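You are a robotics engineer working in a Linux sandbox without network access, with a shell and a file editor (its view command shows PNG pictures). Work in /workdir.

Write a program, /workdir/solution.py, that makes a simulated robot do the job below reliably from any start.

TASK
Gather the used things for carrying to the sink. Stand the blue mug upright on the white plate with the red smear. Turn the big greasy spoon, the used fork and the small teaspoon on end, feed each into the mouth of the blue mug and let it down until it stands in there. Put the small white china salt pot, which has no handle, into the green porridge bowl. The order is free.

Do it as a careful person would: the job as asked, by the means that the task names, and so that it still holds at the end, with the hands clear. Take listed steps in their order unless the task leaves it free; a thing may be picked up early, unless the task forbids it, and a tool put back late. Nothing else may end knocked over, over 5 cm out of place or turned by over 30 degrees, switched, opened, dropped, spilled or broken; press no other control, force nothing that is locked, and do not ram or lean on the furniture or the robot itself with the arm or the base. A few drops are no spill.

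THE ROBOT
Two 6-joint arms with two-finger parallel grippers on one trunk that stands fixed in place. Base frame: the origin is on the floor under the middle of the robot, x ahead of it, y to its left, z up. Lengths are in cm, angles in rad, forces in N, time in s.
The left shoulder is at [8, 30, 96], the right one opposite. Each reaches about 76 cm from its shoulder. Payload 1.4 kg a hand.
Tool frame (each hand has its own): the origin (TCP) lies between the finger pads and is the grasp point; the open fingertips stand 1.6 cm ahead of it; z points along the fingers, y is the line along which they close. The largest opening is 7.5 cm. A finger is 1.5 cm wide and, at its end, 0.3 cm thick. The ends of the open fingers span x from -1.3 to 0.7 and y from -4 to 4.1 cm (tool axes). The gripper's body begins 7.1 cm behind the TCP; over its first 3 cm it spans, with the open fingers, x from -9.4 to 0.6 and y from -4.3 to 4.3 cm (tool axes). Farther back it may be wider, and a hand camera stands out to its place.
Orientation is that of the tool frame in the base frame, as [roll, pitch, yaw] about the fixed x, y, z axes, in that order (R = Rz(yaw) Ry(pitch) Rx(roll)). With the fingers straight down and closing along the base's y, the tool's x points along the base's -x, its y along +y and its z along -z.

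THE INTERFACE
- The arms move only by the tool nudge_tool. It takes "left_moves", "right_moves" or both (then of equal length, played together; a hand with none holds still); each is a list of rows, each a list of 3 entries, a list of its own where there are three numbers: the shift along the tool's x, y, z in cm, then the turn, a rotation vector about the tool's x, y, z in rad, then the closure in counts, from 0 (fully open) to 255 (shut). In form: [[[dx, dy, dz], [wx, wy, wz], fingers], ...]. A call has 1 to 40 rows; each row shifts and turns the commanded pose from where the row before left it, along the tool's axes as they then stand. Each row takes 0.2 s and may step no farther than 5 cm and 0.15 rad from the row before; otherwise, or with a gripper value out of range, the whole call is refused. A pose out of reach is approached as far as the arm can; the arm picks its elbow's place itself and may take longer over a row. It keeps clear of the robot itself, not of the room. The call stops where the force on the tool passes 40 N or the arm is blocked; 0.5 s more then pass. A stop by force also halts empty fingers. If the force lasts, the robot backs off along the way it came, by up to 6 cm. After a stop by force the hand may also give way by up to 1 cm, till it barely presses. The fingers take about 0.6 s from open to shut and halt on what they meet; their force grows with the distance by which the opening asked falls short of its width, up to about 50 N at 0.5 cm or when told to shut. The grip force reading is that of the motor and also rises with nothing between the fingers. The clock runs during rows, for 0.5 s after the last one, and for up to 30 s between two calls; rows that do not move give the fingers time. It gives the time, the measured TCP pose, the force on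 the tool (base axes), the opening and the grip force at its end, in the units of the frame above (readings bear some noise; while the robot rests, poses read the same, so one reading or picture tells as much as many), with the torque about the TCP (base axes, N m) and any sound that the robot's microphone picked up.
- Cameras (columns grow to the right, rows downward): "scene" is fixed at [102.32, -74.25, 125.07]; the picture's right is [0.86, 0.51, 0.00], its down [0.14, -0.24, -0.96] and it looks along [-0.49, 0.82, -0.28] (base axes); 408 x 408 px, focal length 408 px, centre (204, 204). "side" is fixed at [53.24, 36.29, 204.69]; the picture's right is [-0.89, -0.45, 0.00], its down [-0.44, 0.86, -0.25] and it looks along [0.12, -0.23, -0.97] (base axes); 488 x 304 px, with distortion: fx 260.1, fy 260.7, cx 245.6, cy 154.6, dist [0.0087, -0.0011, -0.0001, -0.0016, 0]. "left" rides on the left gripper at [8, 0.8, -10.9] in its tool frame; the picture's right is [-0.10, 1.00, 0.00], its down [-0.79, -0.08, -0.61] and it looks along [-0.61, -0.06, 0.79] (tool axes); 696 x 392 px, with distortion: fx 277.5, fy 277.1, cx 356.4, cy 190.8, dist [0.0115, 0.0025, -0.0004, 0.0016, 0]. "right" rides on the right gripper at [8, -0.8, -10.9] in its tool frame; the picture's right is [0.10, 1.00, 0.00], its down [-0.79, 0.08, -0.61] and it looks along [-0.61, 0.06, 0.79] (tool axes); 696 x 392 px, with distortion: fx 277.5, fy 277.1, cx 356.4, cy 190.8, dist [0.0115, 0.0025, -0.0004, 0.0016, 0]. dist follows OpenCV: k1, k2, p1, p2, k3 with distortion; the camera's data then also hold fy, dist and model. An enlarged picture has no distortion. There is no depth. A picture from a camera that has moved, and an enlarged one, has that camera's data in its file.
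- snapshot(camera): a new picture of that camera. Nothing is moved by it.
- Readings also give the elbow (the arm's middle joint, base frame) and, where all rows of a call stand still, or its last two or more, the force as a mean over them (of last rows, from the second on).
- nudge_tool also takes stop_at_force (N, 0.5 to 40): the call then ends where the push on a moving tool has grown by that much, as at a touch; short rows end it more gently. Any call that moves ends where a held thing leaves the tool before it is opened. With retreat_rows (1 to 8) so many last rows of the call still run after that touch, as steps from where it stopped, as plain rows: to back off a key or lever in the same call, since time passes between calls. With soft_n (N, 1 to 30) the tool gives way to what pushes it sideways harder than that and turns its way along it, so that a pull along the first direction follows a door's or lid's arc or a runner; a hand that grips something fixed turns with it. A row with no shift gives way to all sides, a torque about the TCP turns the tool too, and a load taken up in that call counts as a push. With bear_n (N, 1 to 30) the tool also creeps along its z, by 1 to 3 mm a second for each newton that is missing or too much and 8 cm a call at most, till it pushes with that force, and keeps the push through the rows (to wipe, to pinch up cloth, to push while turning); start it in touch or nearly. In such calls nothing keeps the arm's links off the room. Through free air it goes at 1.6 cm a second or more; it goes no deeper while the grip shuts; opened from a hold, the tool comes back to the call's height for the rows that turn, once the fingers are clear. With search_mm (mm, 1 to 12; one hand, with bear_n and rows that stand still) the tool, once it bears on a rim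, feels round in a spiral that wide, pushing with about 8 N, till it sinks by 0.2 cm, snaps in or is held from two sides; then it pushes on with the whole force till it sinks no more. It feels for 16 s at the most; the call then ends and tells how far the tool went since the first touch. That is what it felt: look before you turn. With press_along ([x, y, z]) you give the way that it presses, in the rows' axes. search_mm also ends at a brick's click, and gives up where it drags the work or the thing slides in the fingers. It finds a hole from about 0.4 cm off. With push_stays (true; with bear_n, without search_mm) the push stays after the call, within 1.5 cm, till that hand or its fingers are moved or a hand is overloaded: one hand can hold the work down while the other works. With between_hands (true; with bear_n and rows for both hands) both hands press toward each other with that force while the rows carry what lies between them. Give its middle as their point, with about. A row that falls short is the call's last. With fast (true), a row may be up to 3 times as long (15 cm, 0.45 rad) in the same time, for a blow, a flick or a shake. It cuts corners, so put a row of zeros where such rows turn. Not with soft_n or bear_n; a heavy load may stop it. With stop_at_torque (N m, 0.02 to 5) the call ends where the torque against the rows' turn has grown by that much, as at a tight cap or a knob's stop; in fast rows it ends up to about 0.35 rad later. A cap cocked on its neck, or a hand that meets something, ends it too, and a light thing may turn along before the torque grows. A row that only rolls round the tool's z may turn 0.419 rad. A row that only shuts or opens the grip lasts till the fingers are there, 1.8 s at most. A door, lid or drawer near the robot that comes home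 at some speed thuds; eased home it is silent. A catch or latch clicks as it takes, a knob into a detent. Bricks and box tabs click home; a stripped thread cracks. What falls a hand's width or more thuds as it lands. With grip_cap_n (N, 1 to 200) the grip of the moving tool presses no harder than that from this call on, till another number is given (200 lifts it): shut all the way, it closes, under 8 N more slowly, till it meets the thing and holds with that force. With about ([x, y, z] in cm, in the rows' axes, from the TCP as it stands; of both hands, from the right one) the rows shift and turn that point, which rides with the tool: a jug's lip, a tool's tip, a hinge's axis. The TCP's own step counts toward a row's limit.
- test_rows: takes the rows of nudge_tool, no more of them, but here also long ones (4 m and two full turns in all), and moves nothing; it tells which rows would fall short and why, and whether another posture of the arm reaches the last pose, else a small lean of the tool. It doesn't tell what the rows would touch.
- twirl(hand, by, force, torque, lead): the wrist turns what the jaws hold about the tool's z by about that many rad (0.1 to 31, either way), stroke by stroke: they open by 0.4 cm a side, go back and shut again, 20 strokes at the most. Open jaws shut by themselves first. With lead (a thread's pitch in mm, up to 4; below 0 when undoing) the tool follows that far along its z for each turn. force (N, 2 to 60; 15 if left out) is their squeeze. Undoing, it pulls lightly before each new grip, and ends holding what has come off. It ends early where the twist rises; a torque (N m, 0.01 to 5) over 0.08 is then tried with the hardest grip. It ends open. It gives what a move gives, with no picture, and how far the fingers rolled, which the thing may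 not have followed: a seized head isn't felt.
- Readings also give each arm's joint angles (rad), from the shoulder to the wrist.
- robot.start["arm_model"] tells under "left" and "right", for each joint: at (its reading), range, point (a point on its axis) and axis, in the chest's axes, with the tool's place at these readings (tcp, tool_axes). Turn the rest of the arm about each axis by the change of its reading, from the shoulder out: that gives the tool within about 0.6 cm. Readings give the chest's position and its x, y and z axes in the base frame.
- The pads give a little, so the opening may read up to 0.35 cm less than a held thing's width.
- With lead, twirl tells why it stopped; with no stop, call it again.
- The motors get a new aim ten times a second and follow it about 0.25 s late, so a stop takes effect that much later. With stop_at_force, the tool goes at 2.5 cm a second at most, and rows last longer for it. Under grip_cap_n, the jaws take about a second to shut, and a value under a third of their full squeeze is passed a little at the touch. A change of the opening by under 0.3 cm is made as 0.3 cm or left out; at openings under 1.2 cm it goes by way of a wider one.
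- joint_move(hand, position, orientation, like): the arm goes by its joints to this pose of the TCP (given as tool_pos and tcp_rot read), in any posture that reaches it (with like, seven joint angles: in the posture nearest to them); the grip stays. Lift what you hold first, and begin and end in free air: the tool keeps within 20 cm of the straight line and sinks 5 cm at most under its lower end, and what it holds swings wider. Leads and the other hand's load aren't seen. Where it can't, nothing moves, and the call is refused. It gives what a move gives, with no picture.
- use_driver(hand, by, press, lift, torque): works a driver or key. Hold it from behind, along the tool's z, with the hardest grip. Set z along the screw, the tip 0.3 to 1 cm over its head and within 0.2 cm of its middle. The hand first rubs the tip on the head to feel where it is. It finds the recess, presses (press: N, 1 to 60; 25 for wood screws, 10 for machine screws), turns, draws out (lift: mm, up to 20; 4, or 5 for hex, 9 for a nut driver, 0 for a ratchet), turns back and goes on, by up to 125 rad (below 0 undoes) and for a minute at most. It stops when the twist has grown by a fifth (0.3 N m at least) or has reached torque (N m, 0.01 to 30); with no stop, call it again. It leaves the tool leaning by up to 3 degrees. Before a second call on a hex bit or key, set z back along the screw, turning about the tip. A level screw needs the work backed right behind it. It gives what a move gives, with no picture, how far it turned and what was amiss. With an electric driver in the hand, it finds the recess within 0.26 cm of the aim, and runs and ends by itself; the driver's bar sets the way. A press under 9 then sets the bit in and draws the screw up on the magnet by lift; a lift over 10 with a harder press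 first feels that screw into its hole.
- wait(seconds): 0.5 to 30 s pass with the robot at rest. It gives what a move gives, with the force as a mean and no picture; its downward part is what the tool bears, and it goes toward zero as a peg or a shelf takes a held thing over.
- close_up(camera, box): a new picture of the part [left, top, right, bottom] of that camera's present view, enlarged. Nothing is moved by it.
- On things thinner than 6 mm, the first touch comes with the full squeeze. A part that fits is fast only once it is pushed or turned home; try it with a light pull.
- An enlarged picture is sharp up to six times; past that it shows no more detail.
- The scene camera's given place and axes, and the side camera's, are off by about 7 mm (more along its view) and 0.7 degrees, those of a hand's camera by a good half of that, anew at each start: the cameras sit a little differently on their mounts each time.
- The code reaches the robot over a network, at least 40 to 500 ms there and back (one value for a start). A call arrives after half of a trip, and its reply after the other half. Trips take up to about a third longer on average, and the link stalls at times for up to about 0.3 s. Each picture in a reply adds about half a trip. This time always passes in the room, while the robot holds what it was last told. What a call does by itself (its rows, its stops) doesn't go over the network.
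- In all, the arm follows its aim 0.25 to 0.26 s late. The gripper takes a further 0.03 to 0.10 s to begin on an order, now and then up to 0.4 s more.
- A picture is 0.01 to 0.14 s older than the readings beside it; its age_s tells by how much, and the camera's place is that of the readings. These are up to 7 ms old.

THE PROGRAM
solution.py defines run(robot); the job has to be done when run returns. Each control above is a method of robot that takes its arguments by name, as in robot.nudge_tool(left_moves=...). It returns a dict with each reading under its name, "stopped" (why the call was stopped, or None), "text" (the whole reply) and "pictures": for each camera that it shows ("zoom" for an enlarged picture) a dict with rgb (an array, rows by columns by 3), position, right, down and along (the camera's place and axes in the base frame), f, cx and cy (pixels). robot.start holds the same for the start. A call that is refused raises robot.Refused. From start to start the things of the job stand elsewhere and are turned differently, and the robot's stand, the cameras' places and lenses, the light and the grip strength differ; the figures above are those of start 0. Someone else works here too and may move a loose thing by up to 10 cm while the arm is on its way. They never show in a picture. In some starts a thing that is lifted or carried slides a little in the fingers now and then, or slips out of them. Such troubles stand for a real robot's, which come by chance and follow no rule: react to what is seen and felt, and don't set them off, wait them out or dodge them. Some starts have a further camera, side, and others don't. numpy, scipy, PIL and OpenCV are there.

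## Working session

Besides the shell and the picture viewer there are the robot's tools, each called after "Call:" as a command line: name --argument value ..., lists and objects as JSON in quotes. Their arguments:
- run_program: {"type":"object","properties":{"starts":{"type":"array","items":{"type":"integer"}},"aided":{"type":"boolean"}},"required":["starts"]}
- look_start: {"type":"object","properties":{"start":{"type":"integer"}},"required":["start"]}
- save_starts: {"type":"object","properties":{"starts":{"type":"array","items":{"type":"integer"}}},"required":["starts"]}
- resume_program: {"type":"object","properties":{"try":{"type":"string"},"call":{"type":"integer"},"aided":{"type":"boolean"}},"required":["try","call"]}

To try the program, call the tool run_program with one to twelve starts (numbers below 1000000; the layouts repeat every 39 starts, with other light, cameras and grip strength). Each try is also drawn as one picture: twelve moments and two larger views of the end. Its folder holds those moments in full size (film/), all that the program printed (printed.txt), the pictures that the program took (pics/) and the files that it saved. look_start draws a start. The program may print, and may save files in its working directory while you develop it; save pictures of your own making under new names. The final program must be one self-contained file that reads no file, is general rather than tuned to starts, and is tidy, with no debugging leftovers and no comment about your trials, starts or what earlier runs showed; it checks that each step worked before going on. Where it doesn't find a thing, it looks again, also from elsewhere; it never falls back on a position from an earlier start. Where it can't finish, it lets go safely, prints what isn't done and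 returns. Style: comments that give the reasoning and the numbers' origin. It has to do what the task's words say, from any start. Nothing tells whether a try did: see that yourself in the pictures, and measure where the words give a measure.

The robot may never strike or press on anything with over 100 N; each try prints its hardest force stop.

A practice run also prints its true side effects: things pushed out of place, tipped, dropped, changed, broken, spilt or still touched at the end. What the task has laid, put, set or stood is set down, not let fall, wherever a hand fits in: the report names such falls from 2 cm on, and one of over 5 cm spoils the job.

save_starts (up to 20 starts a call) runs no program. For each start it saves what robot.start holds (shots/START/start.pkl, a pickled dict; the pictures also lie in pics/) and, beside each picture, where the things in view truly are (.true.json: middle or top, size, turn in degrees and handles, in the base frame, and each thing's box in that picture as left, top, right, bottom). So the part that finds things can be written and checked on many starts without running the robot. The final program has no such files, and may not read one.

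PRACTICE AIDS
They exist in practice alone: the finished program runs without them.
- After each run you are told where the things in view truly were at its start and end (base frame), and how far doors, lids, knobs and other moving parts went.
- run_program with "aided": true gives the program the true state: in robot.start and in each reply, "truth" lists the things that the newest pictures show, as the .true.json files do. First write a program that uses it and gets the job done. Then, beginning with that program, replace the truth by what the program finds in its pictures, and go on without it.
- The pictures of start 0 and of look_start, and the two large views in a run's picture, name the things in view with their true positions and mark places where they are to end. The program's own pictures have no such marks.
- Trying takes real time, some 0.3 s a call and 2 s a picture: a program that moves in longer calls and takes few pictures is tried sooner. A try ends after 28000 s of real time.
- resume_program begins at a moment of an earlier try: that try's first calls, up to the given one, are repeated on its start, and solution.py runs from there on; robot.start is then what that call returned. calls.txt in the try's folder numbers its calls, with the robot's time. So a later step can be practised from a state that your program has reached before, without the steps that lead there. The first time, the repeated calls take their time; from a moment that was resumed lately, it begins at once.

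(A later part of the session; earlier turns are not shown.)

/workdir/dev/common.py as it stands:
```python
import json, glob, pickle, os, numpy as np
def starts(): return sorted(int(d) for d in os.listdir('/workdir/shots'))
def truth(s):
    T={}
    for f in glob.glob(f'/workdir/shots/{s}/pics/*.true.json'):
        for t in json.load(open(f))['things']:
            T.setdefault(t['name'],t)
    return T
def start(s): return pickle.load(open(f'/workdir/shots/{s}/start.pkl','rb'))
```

View /workdir/dev/m0.png

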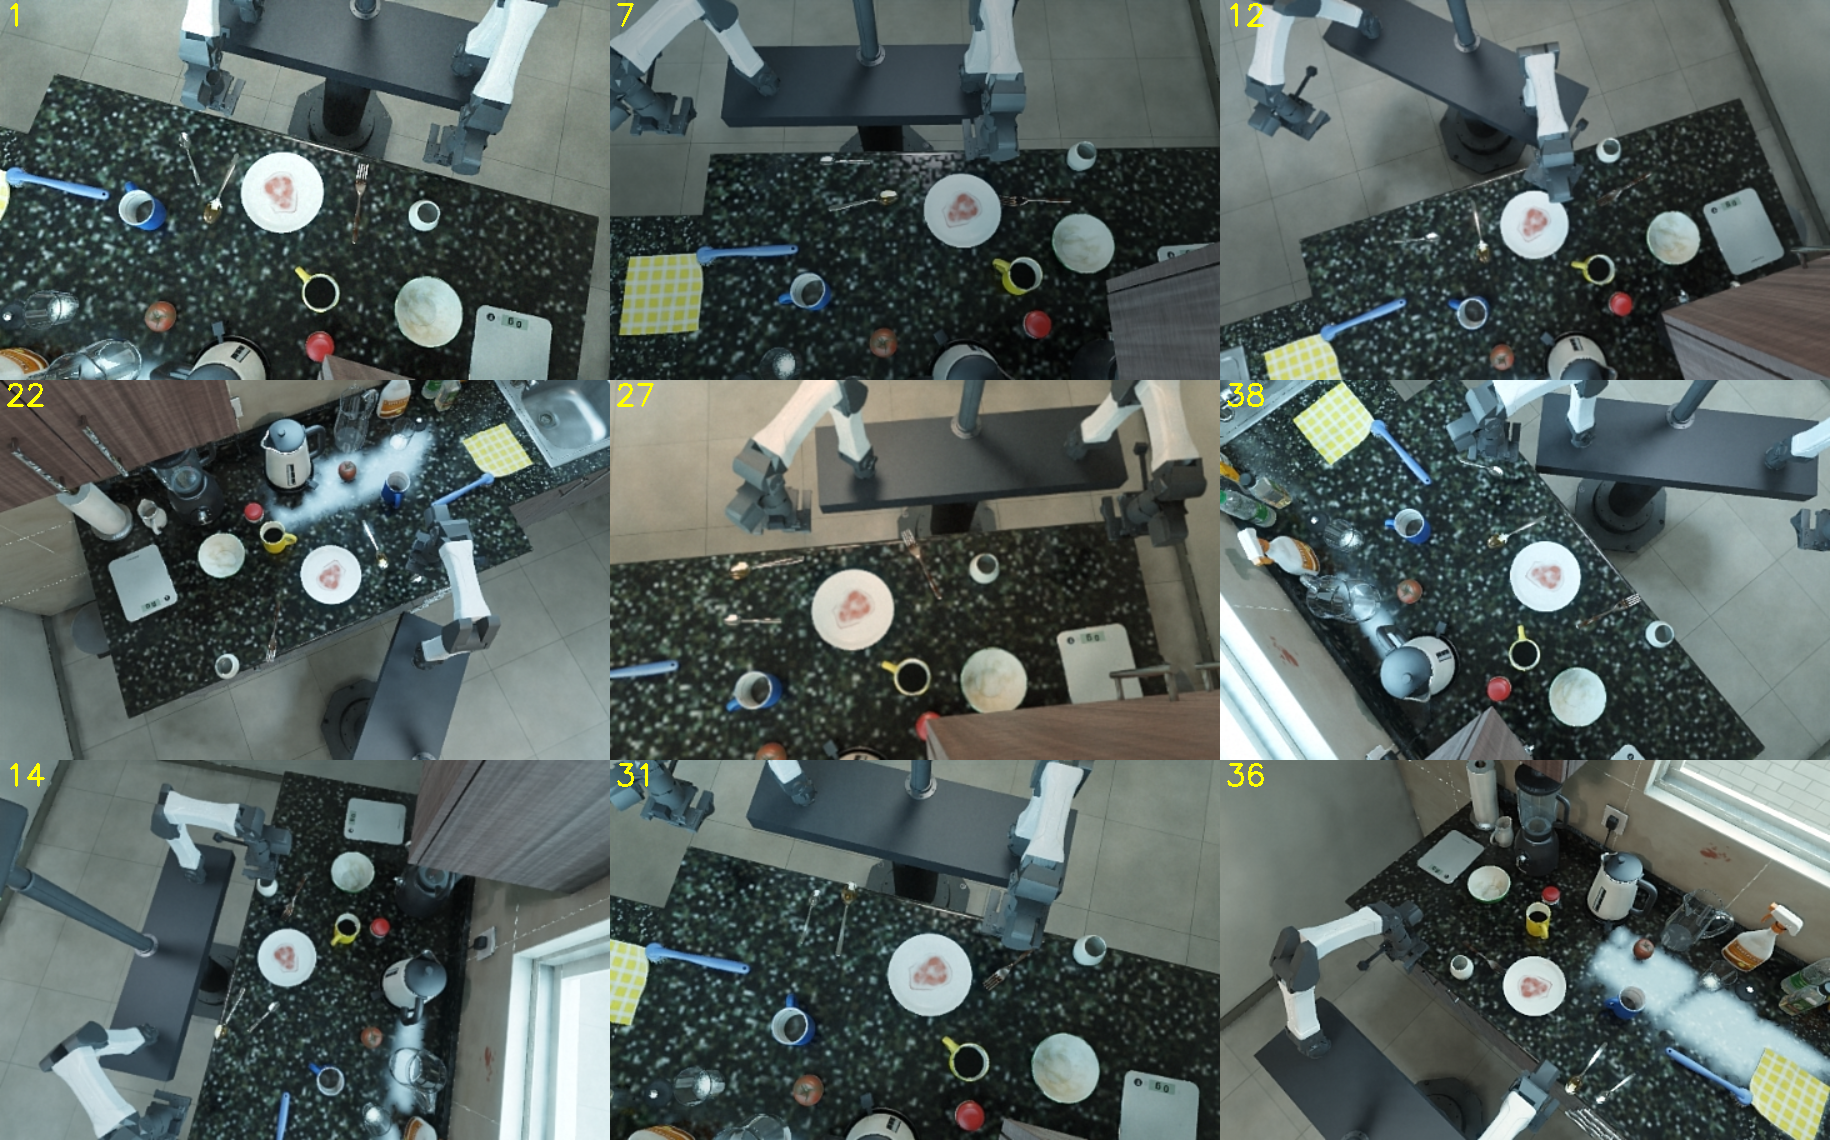

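```bash
cd /workdir; cat > solution.py <<'E'
import numpy as np, pickle, time, os, sys
from scipy.spatial.transform import Rotation as Rot
def pose(r,h):
    return np.array(r[h+'_tool_pos']), Rot.from_euler('xyz',r[h+'_tcp_rot']).as_matrix()
def rows(p0,R0,p1,R1,g,step=3.0,ang=0.12):
    w=Rot.from_matrix(R0.T@R1).as_rotvec()
    n=int(max(1,np.ceil(np.linalg.norm(p1-p0)/step),np.ceil(np.linalg.norm(w)/ang)))
    out=[];R=R0
    for i in range(n):
        out.append([(R.T@(p1-p0)/n).tolist(),(w/n).tolist(),g]); R=R@Rot.from_rotvec(w/n).as_matrix()
    return out
def ori(yaw,tilt,roll=0):
    return Rot.from_euler('z',yaw).as_matrix()@Rot.from_euler('y',-tilt).as_matrix()@np.diag([-1.,1,-1])@Rot.from_euler('z',roll).as_matrix()
def run(robot):
    print(os.getcwd(), os.listdir('.'), sys.version, os.cpu_count(), [m for m in dir(robot) if not m.startswith('_')])
    log=[]
    r=robot.start
    cmd={h:pose(r,h) for h in('left','right')}
    def go(h,p,R,g=0):
        t=time.time()
        r=robot.nudge_tool(**{h+'_moves':rows(*cmd[h],np.array(p,float),R,g)})
        cmd[h]=(np.array(p,float),R)
        q,Q=pose(r,h)
        print(h,p,'err',np.round(q-p,2),np.round(np.degrees(Rot.from_matrix(Q@R.T).as_rotvec()),1),r['stopped'],list(r['pictures']),r['t'],round(time.time()-t,1),r[h+'_contact_force'],r[h+'_joint angles'])
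        return r
    def snap(c):
        t=time.time(); r=robot.snapshot(camera=c); log.append(r); print('snap',list(r),round(time.time()-t,1)); return r
    r=go('right',cmd['right'][0]+[0,0,18],cmd['right'][1]); print(r['text'])
    go('left',cmd['left'][0]+[0,0,18],cmd['left'][1])
    for p,R in [([35,-30,110],ori(0,0)),([40,-30,110],ori(0,0)),([40,-24,110],ori(0,0)),([45,-28,105],ori(0,0)),([48,-28,98],ori(0,0)),([45,-28,108],ori(0,0,0.8)),([45,-28,108],ori(0,0,-0.8)),([52,-28,112],ori(0,0.5)),([58,-32,112],ori(0,0.7)),([45,-15,110],ori(0.4,0.2))]:
        go('right',p,R); r=snap('right')
    print(r['text'])
    go('right',[45,-28,105],ori(0,0)); snap('right')
    t=time.time(); r=robot.close_up(camera='right',box=[230,60,490,260]); log.append(r); print(r['text'],time.time()-t,{k:(v if k!='rgb' else v.shape) for k,v in r['pictures']['zoom'].items()})
    go('right',[45,-28,105],ori(0,0),255); snap('right')
    for p,R in [([35,20,110],ori(0,0)),([42,15,105],ori(0,0)),([45,25,108],ori(0,0.2))]:
        go('left',p,R); r=snap('left')
    r=robot.close_up(camera='scene',box=[0,200,204,404]); log.append(r)
    r=robot.close_up(camera='side',box=[120,80,320,220]); log.append(r)
    print(robot.test_rows(right_moves=[[[0,0,60],[0,0,0],0]])['text'])
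    pickle.dump(log,open('log.pkl','wb'))
E
```

```text
(no output)
```

Call:
run_program --starts '[1]'

```text
start 1: the program ran to its end; ended at 43 s after 36 calls; force stops 0; side effects: none; picture: runs/003_start1/film.png
truly, at the start (base frame, cm): used mug middle [66.6, -37.6, 94.7], turned -136.0 degrees; used side plate middle [54.3, -6.9, 91.0], turned 0.0 degrees; greasy spoon middle [57.0, -21.3, 90.9], turned -4.0 degrees; mug dirty top [67.9, -36.3, 90.7], turned -136.0 degrees; teaspoon middle [52.0, -31.4, 90.7], turned -145.0 degrees; used fork middle [51.9, 11.7, 91.1], turned -172.0 degrees; china salt pot middle [51.3, 27.0, 93.7], turned 9.0 degrees; porridge bowl middle [72.4, 31.9, 93.4], turned 55.0 degrees; top drawer middle [62.5, -46.6, 77.4], slid to 0.0 (shut 0.0, open 42.0); kitchen scale tare button middle [69.7, 47.1, 91.9], slid to -0.0 (shut 0.0, open 0.2)
truly, at the end (base frame, cm): used mug middle [66.6, -37.6, 94.7], turned -136.0 degrees; used side plate middle [54.3, -6.9, 91.0], turned 0.0 degrees; greasy spoon middle [57.0, -21.3, 90.9], turned -4.0 degrees; mug dirty top [67.9, -36.3, 90.7], turned -136.0 degrees; teaspoon middle [52.0, -31.4, 90.7], turned -145.0 degrees; used fork middle [51.9, 11.7, 91.1], turned -172.0 degrees; china salt pot middle [51.3, 27.0, 93.7], turned 9.0 degrees; porridge bowl middle [72.4, 31.9, 93.4], turned 55.0 degrees; kitchen scale tare button middle [69.7, 47.1, 91.9], slid to -0.0 (shut 0.0, open 0.2); top drawer middle [62.5, -46.6, 77.4], slid to 0.0 (shut 0.0, open 42.0); kitchen scale middle [78.0, 53.0, 90.9], turned -87.0 degrees; mug of coffee middle [74.0, 6.5, 94.7], turned -120.0 degrees
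truly, parts that move: top drawer slides from 0 (shut) to 420 (open) mm: 0 at the start, 0 to 0 on the way, 0 at the end; kitchen scale tare button slides from 0 (shut) to 2 (open) mm: -0 at the start, -0 to -0 on the way, -0 at the end; second drawer slides from 0 (shut) to 420 (open) mm: 0 at the start, 0 to 0 on the way, 0 at the end; kettle switch turns from 0 (shut) to 14 (open) degrees: 0 at the start, 0 to 0 on the way, 0 at the end
 'taken', 'pictures'] 2.1
right [48, -28, 98] err [-6.81  0.4  -6.02] [ 0.5 -1.3  0.5] None [] 13.3 2.1 [-0.4, 1.2, 1.3] [0.059, 0.476, 0.0, 1.468, 1.175, 1.562, 0.049]
snap ['stopped', 'text', 'taken', 'pictures'] 1.6
right [45, -28, 108] err [-6.96  0.41 -7.07] [0.3 0.4 1.1] None [] 16.3 3.2 [-0.1, 0.5, -2.0] [-0.023, 0.323, 0.0, 1.333, 1.491, 1.566, 0.759]
snap ['stopped', 'text', 'taken', 'pictures'] 2.0
right [45, -28, 108] err [-6.83  0.11 -6.81] [ 0.4 -0.2 -0. ] None [] 20.6 4.6 [4.5, 0.5, 1.9] [0.147, 0.335, 0.0, 1.306, 1.497, 1.566, -0.654]
snap ['stopped', 'text', 'taken', 'pictures'] 1.4
right [52, -28, 112] err [-7.02  0.49 -6.76] [0.5 0.1 1. ] None [] 23.6 3.0 [2.5, 0.8, 2.3] [0.065, 0.194, 0.0, 1.356, 1.094, 1.587, 0.047]
snap ['stopped', 'text', 'taken', 'pictures'] 1.9
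right [58, -32, 112] err [-7.14  0.36 -5.92] [ 0.3 -1.1  0.5] None [] 25.9 1.9 [-4.5, 1.7, -1.9] [-0.049, 0.218, 0.0, 1.381, 0.824, 1.529, -0.04]
snap ['stopped', 'text', 'taken', 'pictures'] 1.6
right [45, -15, 110] err [-7.07  0.19 -6.41] [ 0.4 -1.1  0.8] None [] 29.0 3.0 [-3.0, -2.9, -2.9] [0.443, 0.314, 0.0, 1.222, 1.388, 1.578, 0.03]
snap ['stopped', 'text', 'taken', 'pictures'] 1.9
taken
right [45, -28, 105] err [-7.23  0.24 -6.19] [ 0.4 -1.4  0.7] None [] 31.6 2.8 [1.0, 1.1, 1.8] [0.061, 0.326, 0.0, 1.407, 1.382, 1.566, 0.049]
snap ['stopped', 'text', 'taken', 'pictures'] 1.6
1.95 times; it has an f, cx and cy of its own 1.3674559593200684 {'position': array([ 29.44, -28.76, 109.52]), 'right': array([-0.1107,  0.9939,  0.0033]), 'down': array([0.7718, 0.0839, 0.6302]), 'along': array([ 0.6262,  0.0723, -0.7764]), 'f': 540.8, 'cx': 341.6, 'cy': 254.4, 'age_s': 0.123, 'rgb': (390, 696, 3)}
right [45, -28, 105] err [-7.26  0.24 -6.29] [ 0.4 -1.2  0.7] None [] 34.4 1.9 [-4.6, 1.0, -0.9] [0.061, 0.33, 0.0, 1.407, 1.382, 1.566, 0.049]
snap ['stopped', 'text', 'taken', 'pictures'] 1.9
left [35, 20, 110] err [-4.58  8.96 -6.79] [-0.4  0.2 -0.7] None [] 36.1 1.5 [-2.4, 0.9, -2.0] [0.033, 0.082, 0.0, 1.532, 1.529, 1.564, 0.023]
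snap ['stopped', 'text', 'taken', 'pictures'] 1.5
left [42, 15, 105] err [-4.77  9.03 -6.52] [-0.5  0.4 -0.6] None [] 38.4 2.4 [-4.7, 1.0, -2.2] [0.162, 0.351, 0.0, 1.393, 1.403, 1.56, 0.152]
snap ['stopped', 'text', 'taken', 'pictures'] 1.6
left [45, 25, 108] err [-4.51  8.93 -7.27] [-0.2  1.4 -0.2] None [] 40.7 2.3 [-3.3, -0.7, -3.4] [-0.11, 0.307, 0.0, 1.346, 1.316, 1.548, -0.112]
snap ['stopped', 'text', 'taken', 'pictures'] 2.0
every row is in reach
```

```bash
cd /workdir/runs/003_start1; ls . pics film | head -60; head -30 printed.txt | cut -c1-330; head -5 calls.txt | cut -c1-300
```

```text
.:
calls.txt
film
film.png
log.pkl
pics
printed.txt
solution.py

film:
00_0s.png
01_5s.png
02_5s.png
03_11s.png
04_16s.png
05_24s.png
06_24s.png
07_29s.png
08_34s.png
09_41s.png
10_41s.png
11_43s.png

pics:
000_left.json
000_left.png
000_right.json
000_right.png
000_scene.json
000_scene.png
000_side.json
000_side.png
004_right.json
004_right.png
007_right.json
007_right.png
009_right.json
009_right.png
012_right.json
012_right.png
014_right.json
014_right.png
017_right.json
017_right.png
019_right.json
019_right.png
022_right.json
022_right.png
024_right.json
024_right.png
027_right.json
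027_right.png
029_right.json
029_right.png
030_zoom.json
030_zoom.png
033_right.json
033_right.png
035_left.json
035_left.png
/workdir/runs/003_start1 ['.link', 'solution.py', 'printed.txt', 'pics'] 3.13.15 (main, Aug  5 2026, 12:25:43) [GCC 15.3.0] 2 ['Refused', 'start']
right [ 30.56 -29.79 106.45] err [-0.12  0.07 -3.21] [ 0.  -0.   0.1] None [] 1.9 2.4 [-2.2, -0.5, -1.4] [0.007, 0.08, 0.0, 1.532, 1.529, 1.564, -0.003]
t: 1.9
left_tool_pos: [30.25, 29.84, 89.19]
left_tcp_rot: [-3.134, -0.008, 3.135]
left_contact_force: [0.3, -0.5, -0.7]
left_torque: [-0.01, 0.0, -0.01]
left_finger_gap: 7.49
left_grip_force: 0.0
left_joint angles: [0.003, 0.126, 0.0, 2.051, 0.974, 1.564, -0.003]
left_elbow: [11.31, 29.99, 122.2]
right_tool_pos: [30.44, -29.72, 103.24]
right_tcp_rot: [3.135, 0.0, -3.129]
right_contact_force: [-2.2, -0.5, -1.4]
right_torque: [0.02, -0.03, 0.04]
right_finger_gap: 7.49
right_grip_force: 0.0
right_joint angles: [0.007, 0.08, 0.0, 1.532, 1.529, 1.564, -0.003]
right_elbow: [10.11, -30.01, 122.3]
right hand out of reach, approached as far as the arm can: row 6 (row 6: joint 4 at its end (1 is at the shoulder); short by 3.1 cm and 0.0 rad)
right joints allow a turn about the tool's z of: [2.094, -2.094]
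chest position: [-0.01, 0.0, 96.0]
chest axes: [[1.0, 0.0, 0.0], [0.0, 1.0, 0.0], [0.0, 0.0, 1.0]]
left [ 30.25  29.85 107.19] err [-0.12 -0.05 -4.18] [ 0.   0.2 -0.1] None [] 3.9 2.4 [-3.1, 0.3, -3.7] [0.005, 0.077, 0.0, 1.548, 1.529, 1.564, -0.003]
right [35, -30, 110] err [-4.45  0.27 -6.65] [ 0.4 -0.2  0.7] None [] 5.0 1.3 [-3.7, -1.3, -2.4] [0.007, 0.082, 0.0, 1.527, 1.529, 1.564, -0.003]
snap ['stopped', 'text', 'taken', 'pictures'] 1.8
right [40, -30, 110] err [-7.15  0.29 -6.79] [ 0.4 -0.5  0.7] None [] 7.0 2.0 [-5.9, -0.2, -3.0] [0.007, 0.166, 0.0, 1.435, 1.531, 1.564, -0.005]
snap ['stopped', 'text', 'taken', 'pictures'] 1.5
right [40, -24, 110] err [-7.24  0.14 -6.76] [ 0.6 -0.6  0.8] None [] 9.0 1.6 [-4.0, -2.4, -2.1] [0.192, 0.183, 0.0, 1.414, 1.532, 1.562, 0.178]
snap ['stopped', 'text', 'taken', 'pictures'] 1.6
1 1.9 s nudge_tool
2 3.9 s nudge_tool
3 5.0 s nudge_tool
4 5.4 s snapshot
5 7.0 s nudge_tool
```

```bash
cd /workdir/runs/003_start1; cat > /workdir/dev/mont.py <<'E'
import sys,cv2,numpy as np
# usage: mont.py out cols width files...
out,cols,w=sys.argv[1],int(sys.argv[2]),int(sys.argv[3]); fs=sys.argv[4:]
ims=[]
for f in fs:
    im=cv2.imread(f); im=cv2.resize(im,(w,int(round(im.shape[0]*w/im.shape[1]))),interpolation=cv2.INTER_AREA if w<im.shape[1] else cv2.INTER_CUBIC); cv2.putText(im,f.split('/')[-1][:-4],(5,18),0,.55,(0,255,255),1); ims.append(im)
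H=max(i.shape[0] for i in ims); ims=[np.pad(i,((0,H-i.shape[0]),(0,0),(0,0))) for i in ims]
while len(ims)%cols: ims.append(np.zeros_like(ims[0]))
cv2.imwrite(out,np.vstack([np.hstack(ims[i:i+cols]) for i in range(0,len(ims),cols)]))
E
python3 /workdir/dev/mont.py /workdir/dev/m0.png 2 696 pics/{009,014,024,030,033,039}_*.png
```

```text
[ WARN:0@0.074] global loadsave.cpp:275 findDecoder imread_('pics/039_*.png'): can't open/read file: check file path/integrity
Traceback (most recent call last):
  File "/workdir/dev/mont.py", line 6, in <module>
    im=cv2.imread(f); im=cv2.resize(im,(w,int(round(im.shape[0]*w/im.shape[1]))),interpolation=cv2.INTER_AREA if w<im.shape[1] else cv2.INTER_CUBIC); cv2.putText(im,f.split('/')[-1][:-4],(5,18),0,.55,(0,255,255),1); ims.append(im)
                                                    ^^^^^^^^
AttributeError: 'NoneType' object has no attribute 'shape'
```

View /workdir/dev/m0.png

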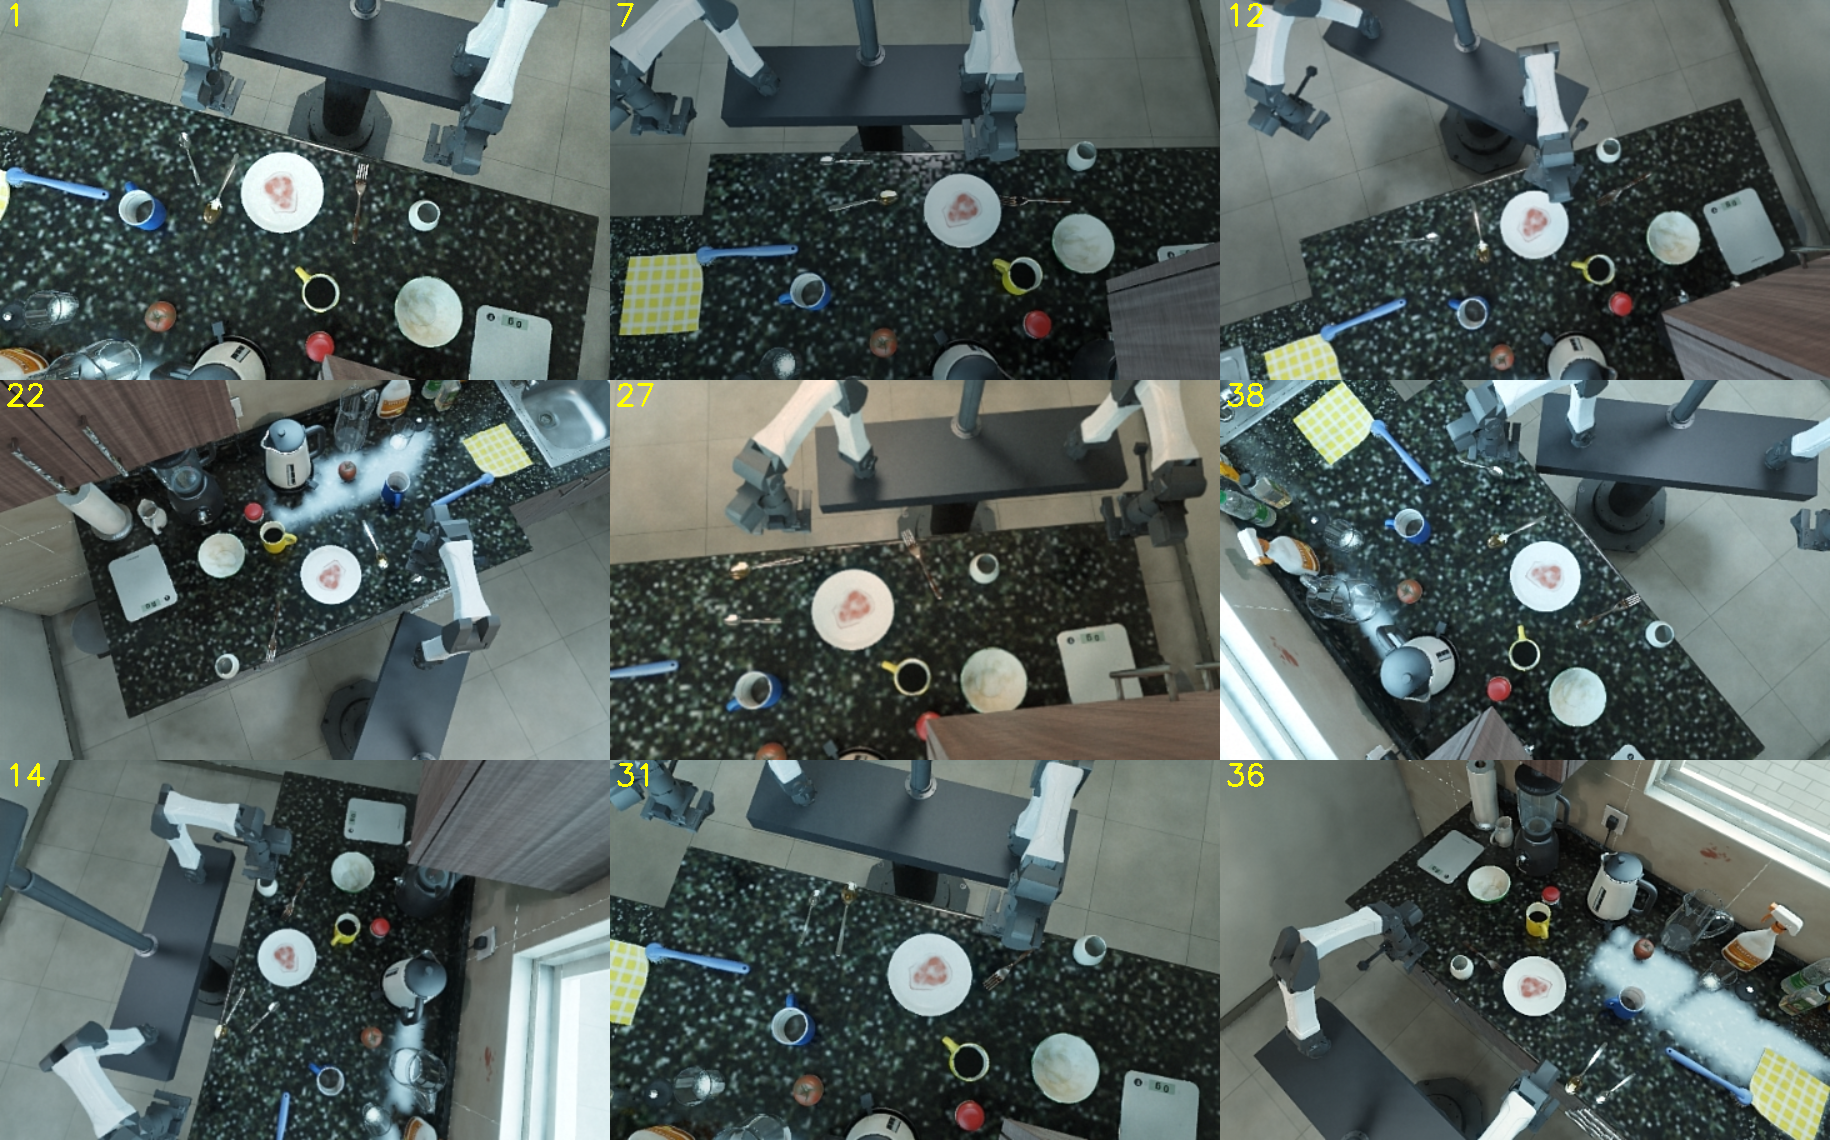

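```bash
cd /workdir/runs/003_start1; ls pics/*.png | tail -9;  python3 /workdir/dev/mont.py /workdir/dev/m1.png 2 696 pics/{014,022,024,030,033,040}_*.png
```

```text
pics/027_right.png
pics/029_right.png
pics/030_zoom.png
pics/033_right.png
pics/035_left.png
pics/037_left.png
pics/040_left.png
pics/041_zoom.png
pics/042_zoom.png
```

View /workdir/dev/m1.png

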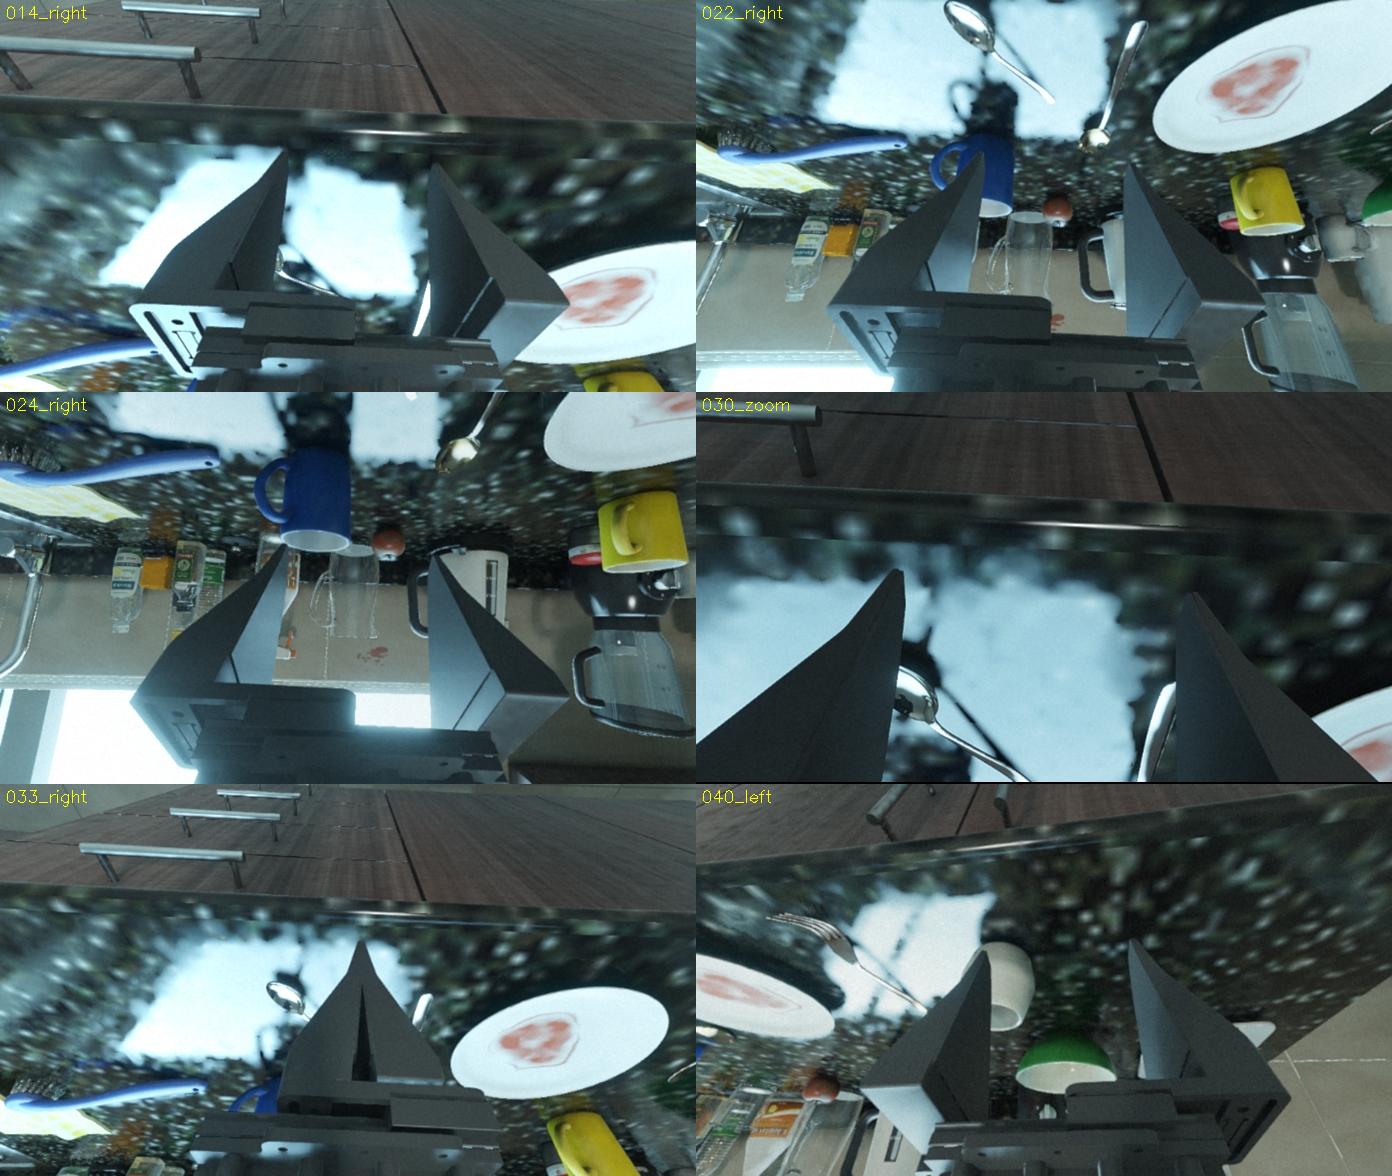

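```bash
cd /workdir/runs/003_start1; python3 -c "
import cv2
for f in ['041','042']: print(cv2.imread(f'pics/{f}_zoom.png').shape)"; cat pics/042_zoom.json; python3 /workdir/dev/mont.py /workdir/dev/m1.png 2 800 pics/{041,042}_*.png film/06*.png film/09*.png; python3 -c "
import cv2;print(cv2.imread('film/06_24s.png').shape, cv2.imread('film.png').shape)"
```

```text
(408, 408, 3)
(308, 488, 3)
{"position": [76.69, 4.7, 198.85], "right": [-0.2583, 0.9661, 0.0], "down": [0.9428, 0.2521, -0.2183], "along": [-0.2109, -0.0564, -0.9759], "f": 798.1, "cx": 299.9, "cy": 164.1, "age_s": 0.113}(400, 640, 3) (1000, 1280, 3)
```

View /workdir/dev/m1.png

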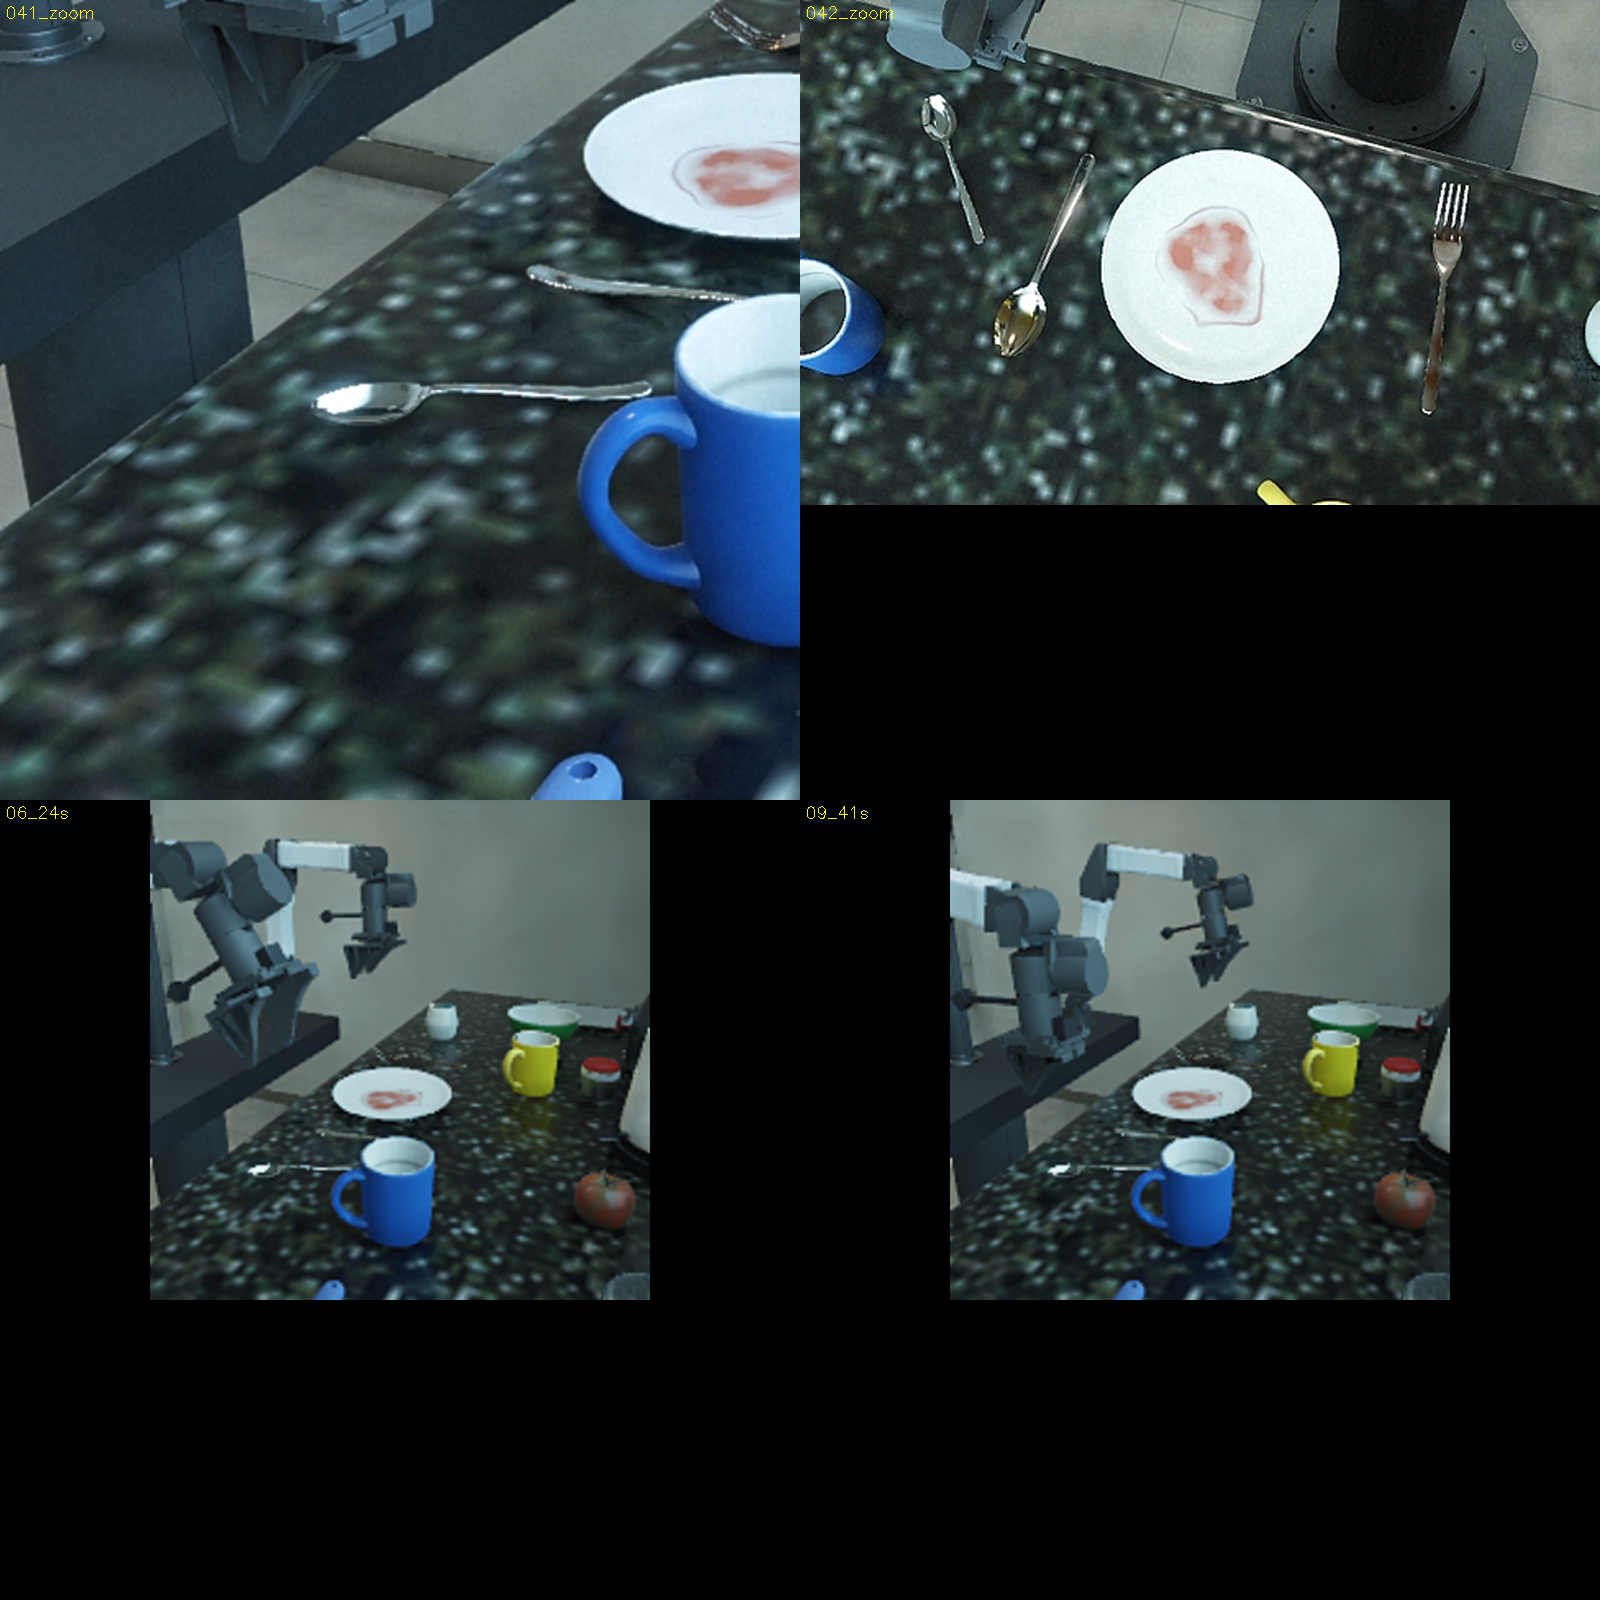

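```bash
cd /workdir/dev; cat > kin0.py <<'E'
import numpy as np
from scipy.spatial.transform import Rotation as Rot
def rot(axis,a):
    a=np.asarray(a,float); c,s=np.cos(a),np.sin(a); R=np.zeros(a.shape+(3,3))
    i,j,k=axis,(axis+1)%3,(axis+2)%3
    R[...,i,i]=1;R[...,j,j]=c;R[...,k,k]=c;R[...,k,j]=s;R[...,j,k]=-s
    return R
SIDE={'left':-1,'right':1}
L1,L2,L3,BEND=26.4,25.23,7.4,0.240
OFF=np.array([4.3,0,16.7])
LO=np.array([-2.58,-1.535,0.035,-1.535,0.035,-2.059]);HI=np.array([3.01,2.059,3.054,1.535,3.106,2.059])
def fk(h,q):
    s=SIDE[h]; q=np.asarray(q,float)
    psi=s*q[...,0]; a1=q[...,1]; a2=a1+q[...,2]-BEND; th=q[...,1]+q[...,2]+q[...,3]
    r=2+L1*np.sin(a1)+L2*np.sin(a2)+L3*np.sin(th); z=96+L1*np.cos(a1)+L2*np.cos(a2)+L3*np.cos(th)
    W=np.stack([6+r*np.cos(psi),-30*s+r*np.sin(psi),z],-1)
    R=rot(2,psi)@rot(1,th)@rot(0,s*(q[...,4]-np.pi/2))@rot(2,s*q[...,5])
    return W+R@OFF,R
def ik(h,p,R):
    s=SIDE[h]; W=p-R@OFF
    dx,dy=W[...,0]-6,W[...,1]+30*s; psi=np.arctan2(dy,dx)
    M=rot(2,-psi)@R
    a=-np.arcsin(np.clip(M[...,1,2],-1,1)); th=np.arctan2(M[...,0,2],M[...,2,2]); th=np.where(th<-1,th+2*np.pi,th); b=np.arctan2(M[...,1,0],M[...,1,1])
    r=np.hypot(dx,dy)-2-L3*np.sin(th); z=W[...,2]-96-L3*np.cos(th)
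    c=(r*r+z*z-L1**2-L2**2)/(2*L1*L2); e=np.arccos(np.clip(c,-1,1))
    a1=np.arctan2(r,z)-np.arctan2(L2*np.sin(e),L1+L2*np.cos(e))
    q=np.stack([s*psi,a1,e+BEND,th-a1-e-BEND,np.pi/2+s*a,s*b],-1)
    m=np.minimum(np.minimum(q-LO,HI-q).min(-1),np.where(c<1,e,1-c))
    return q,m
def q6(r,h): return np.delete(np.array(r[h+'_joint angles']),2)
def pose(r,h):
    return np.array(r[h+'_tool_pos']), Rot.from_euler('xyz',r[h+'_tcp_rot']).as_matrix()
E
python3 -c "
from kin0 import *
from common import *
for s in [0,1,7,12,22,9]:
    S=start(s)
    for h in SIDE:
        m=S['arm_model'][h]; q=np.delete(m['at'],2); p,R=fk(h,q); P,Q=pose(S,h)
        print(s,h,np.round(R.T@(P-p),2),np.round(Rot.from_matrix(R.T@Q).as_rotvec(),3),np.round(ik(h,P,Q)[0]-q,3))
import pickle
print(pickle.load(open('../runs/003_start1/log.pkl','rb'))[0]['text'])
print(pickle.load(open('../runs/003_start1/log.pkl','rb'))[0]['taken'])
"
```

```text
0 left [ 0.09 -0.02 -0.06] [ 0.  0. -0.] [ 0.    -0.004  0.004  0.    -0.     0.001]
0 right [ 0.1  -0.01 -0.09] [ 0.001 -0.    -0.   ] [ 0.    -0.005  0.004  0.001  0.001 -0.   ]
1 left [ 0.1   0.01 -0.08] [ 0.    -0.002 -0.   ] [-0.001 -0.006  0.003  0.002 -0.    -0.001]
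1 right [ 0.1  -0.   -0.08] [ 0.     0.001 -0.   ] [-0.    -0.004  0.001  0.003  0.    -0.   ]
7 left [ 0.11  0.   -0.08] [0. 0. 0.] [-0.    -0.004  0.001  0.003 -0.    -0.   ]
7 right [ 0.1  -0.   -0.09] [ 0.001  0.    -0.001] [-0.002 -0.003 -0.001  0.003  0.001 -0.003]
12 left [ 0.11 -0.02 -0.06] [-0.  0.  0.] [-0.001 -0.003  0.001  0.002  0.    -0.002]
12 right [ 0.09  0.02 -0.04] [-0.001  0.001  0.001] [-0.    -0.003  0.003  0.001 -0.001  0.   ]
22 left [ 0.09  0.01 -0.07] [0.001 0.    0.001] [-0.001 -0.003 -0.     0.003 -0.001 -0.002]
22 right [ 0.11  0.02 -0.06] [-0. -0. -0.] [-0.003 -0.002 -0.     0.002 -0.    -0.003]
9 left [ 0.11  0.01 -0.07] [-0.001  0.001 -0.   ] [-0.001 -0.004  0.002  0.003  0.001 -0.   ]
9 right [ 0.09  0.01 -0.08] [-0.    -0.001 -0.   ] [ 0.001 -0.005  0.003  0.002 -0.     0.001]
taken
```

```bash
cd /workdir/dev; sed -i 's/OFF=np.array(\[4.3,0,16.7\])/OFF=np.array([4.4,0,16.63])/' kin0.py; cat > exp2.py <<'E'
import pickle,time
PTS=np.array([[0,4,1.6],[0,-4,1.6],[9.5,0,-10.9],[8,0,-9],[-9.4,5,-7],[-9.4,-5,-7],[0,6,-7],[0,-6,-7]])
def rows_of(ps,Rs,g):
    return [[(Rs[i].T@(ps[i+1]-ps[i])).tolist(),Rot.from_matrix(Rs[i].T@Rs[i+1]).as_rotvec().tolist(),g] for i in range(len(ps)-1)]
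def run(robot):
    log=[]; r=robot.start; rng=np.random.default_rng(int(r['left_tool_pos'][0]*100))
    cmd={h:pose(r,h) for h in SIDE}
    def goq(h,q1,g=0):
        q0=ik(h,*cmd[h])[0]
        for n in range(2,200):
            ps,Rs=fk(h,np.linspace(q0,q1,n))
            if np.linalg.norm(np.diff(ps,axis=0),axis=1).max()<4 and Rot.from_matrix(Rs[:-1].transpose(0,2,1)@Rs[1:]).magnitude().max()<0.14: break
        rw=rows_of(ps,Rs,g)+[[[0,0,0],[0,0,0],g]]*2
        for i in range(0,len(rw),40): r=robot.nudge_tool(**{h+'_moves':rw[i:i+40]})
        cmd[h]=(ps[-1],Rs[-1]); P,Q=pose(r,h)
        bad=[l for l in r['text'].split('\n') if 'reach' in l or 'clear' in l]
        if bad or r['stopped']: print('BAD',bad,r['stopped']); cmd[h]=(P,Q)
        print(h,np.round(ps[-1]),'err',np.round(P-ps[-1],2),'qerr',np.round(np.degrees(q6(r,h)-q1),1),r[h+'_contact_force'])
        r['qcmd']=q1; r['qfrom']=q0
        return r
    def tiles(c,n):
        H,W=robot.start['pictures'][c]['rgb'].shape[:2]
        for i in range(n):
            for j in range(n):
                log.append((c,None,robot.close_up(camera=c,box=[W*i//n,H*j//n,W*(i+1)//n,H*(j+1)//n])['pictures']['zoom']))
    park={}
    for h in SIDE:
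        p,R=cmd[h]; q=ik(h,p+[0,0,max(0,102-p[2])],R)[0]; goq(h,q)
        park[h]=np.array([0.9,-0.3,1.6,1.3,1.57,0]); park[h][0]*=-1; goq(h,park[h])
    tiles('side',3); tiles('scene',3)
    for h in SIDE:
        k=0
        while k<24:
            q=rng.uniform([-0.5,-0.3,0.6,0.2,0.9,-1.9],[0.7,1.0,2.2,1.45,2.25,1.9])
            p,R=fk(h,q); cam=p+R@[8,0,-10.9]; look=R@[-0.3,0,0.95]
            if look[2]>-0.65: continue
            at=cam+look*(90-cam[2])/look[2]
            if not(48<at[0]<72 and -55<at[1]<45): continue
            ps,Rs=fk(h,np.linspace(ik(h,*cmd[h])[0],q,20)); A=ps[:,None]+np.einsum('nij,kj->nki',Rs,PTS)
            if A[...,2].min()<103 or A[...,0].max()>70 or cam[2]>130: continue
            r=goq(h,q); k+=1
            log.append((h,r,robot.snapshot(camera=h)['pictures'][h]))
        goq(h,park[h])
    pickle.dump(log,open('log.pkl','wb'))
E
cat kin0.py exp2.py > ../solution.py
```

```text
(no output)
```

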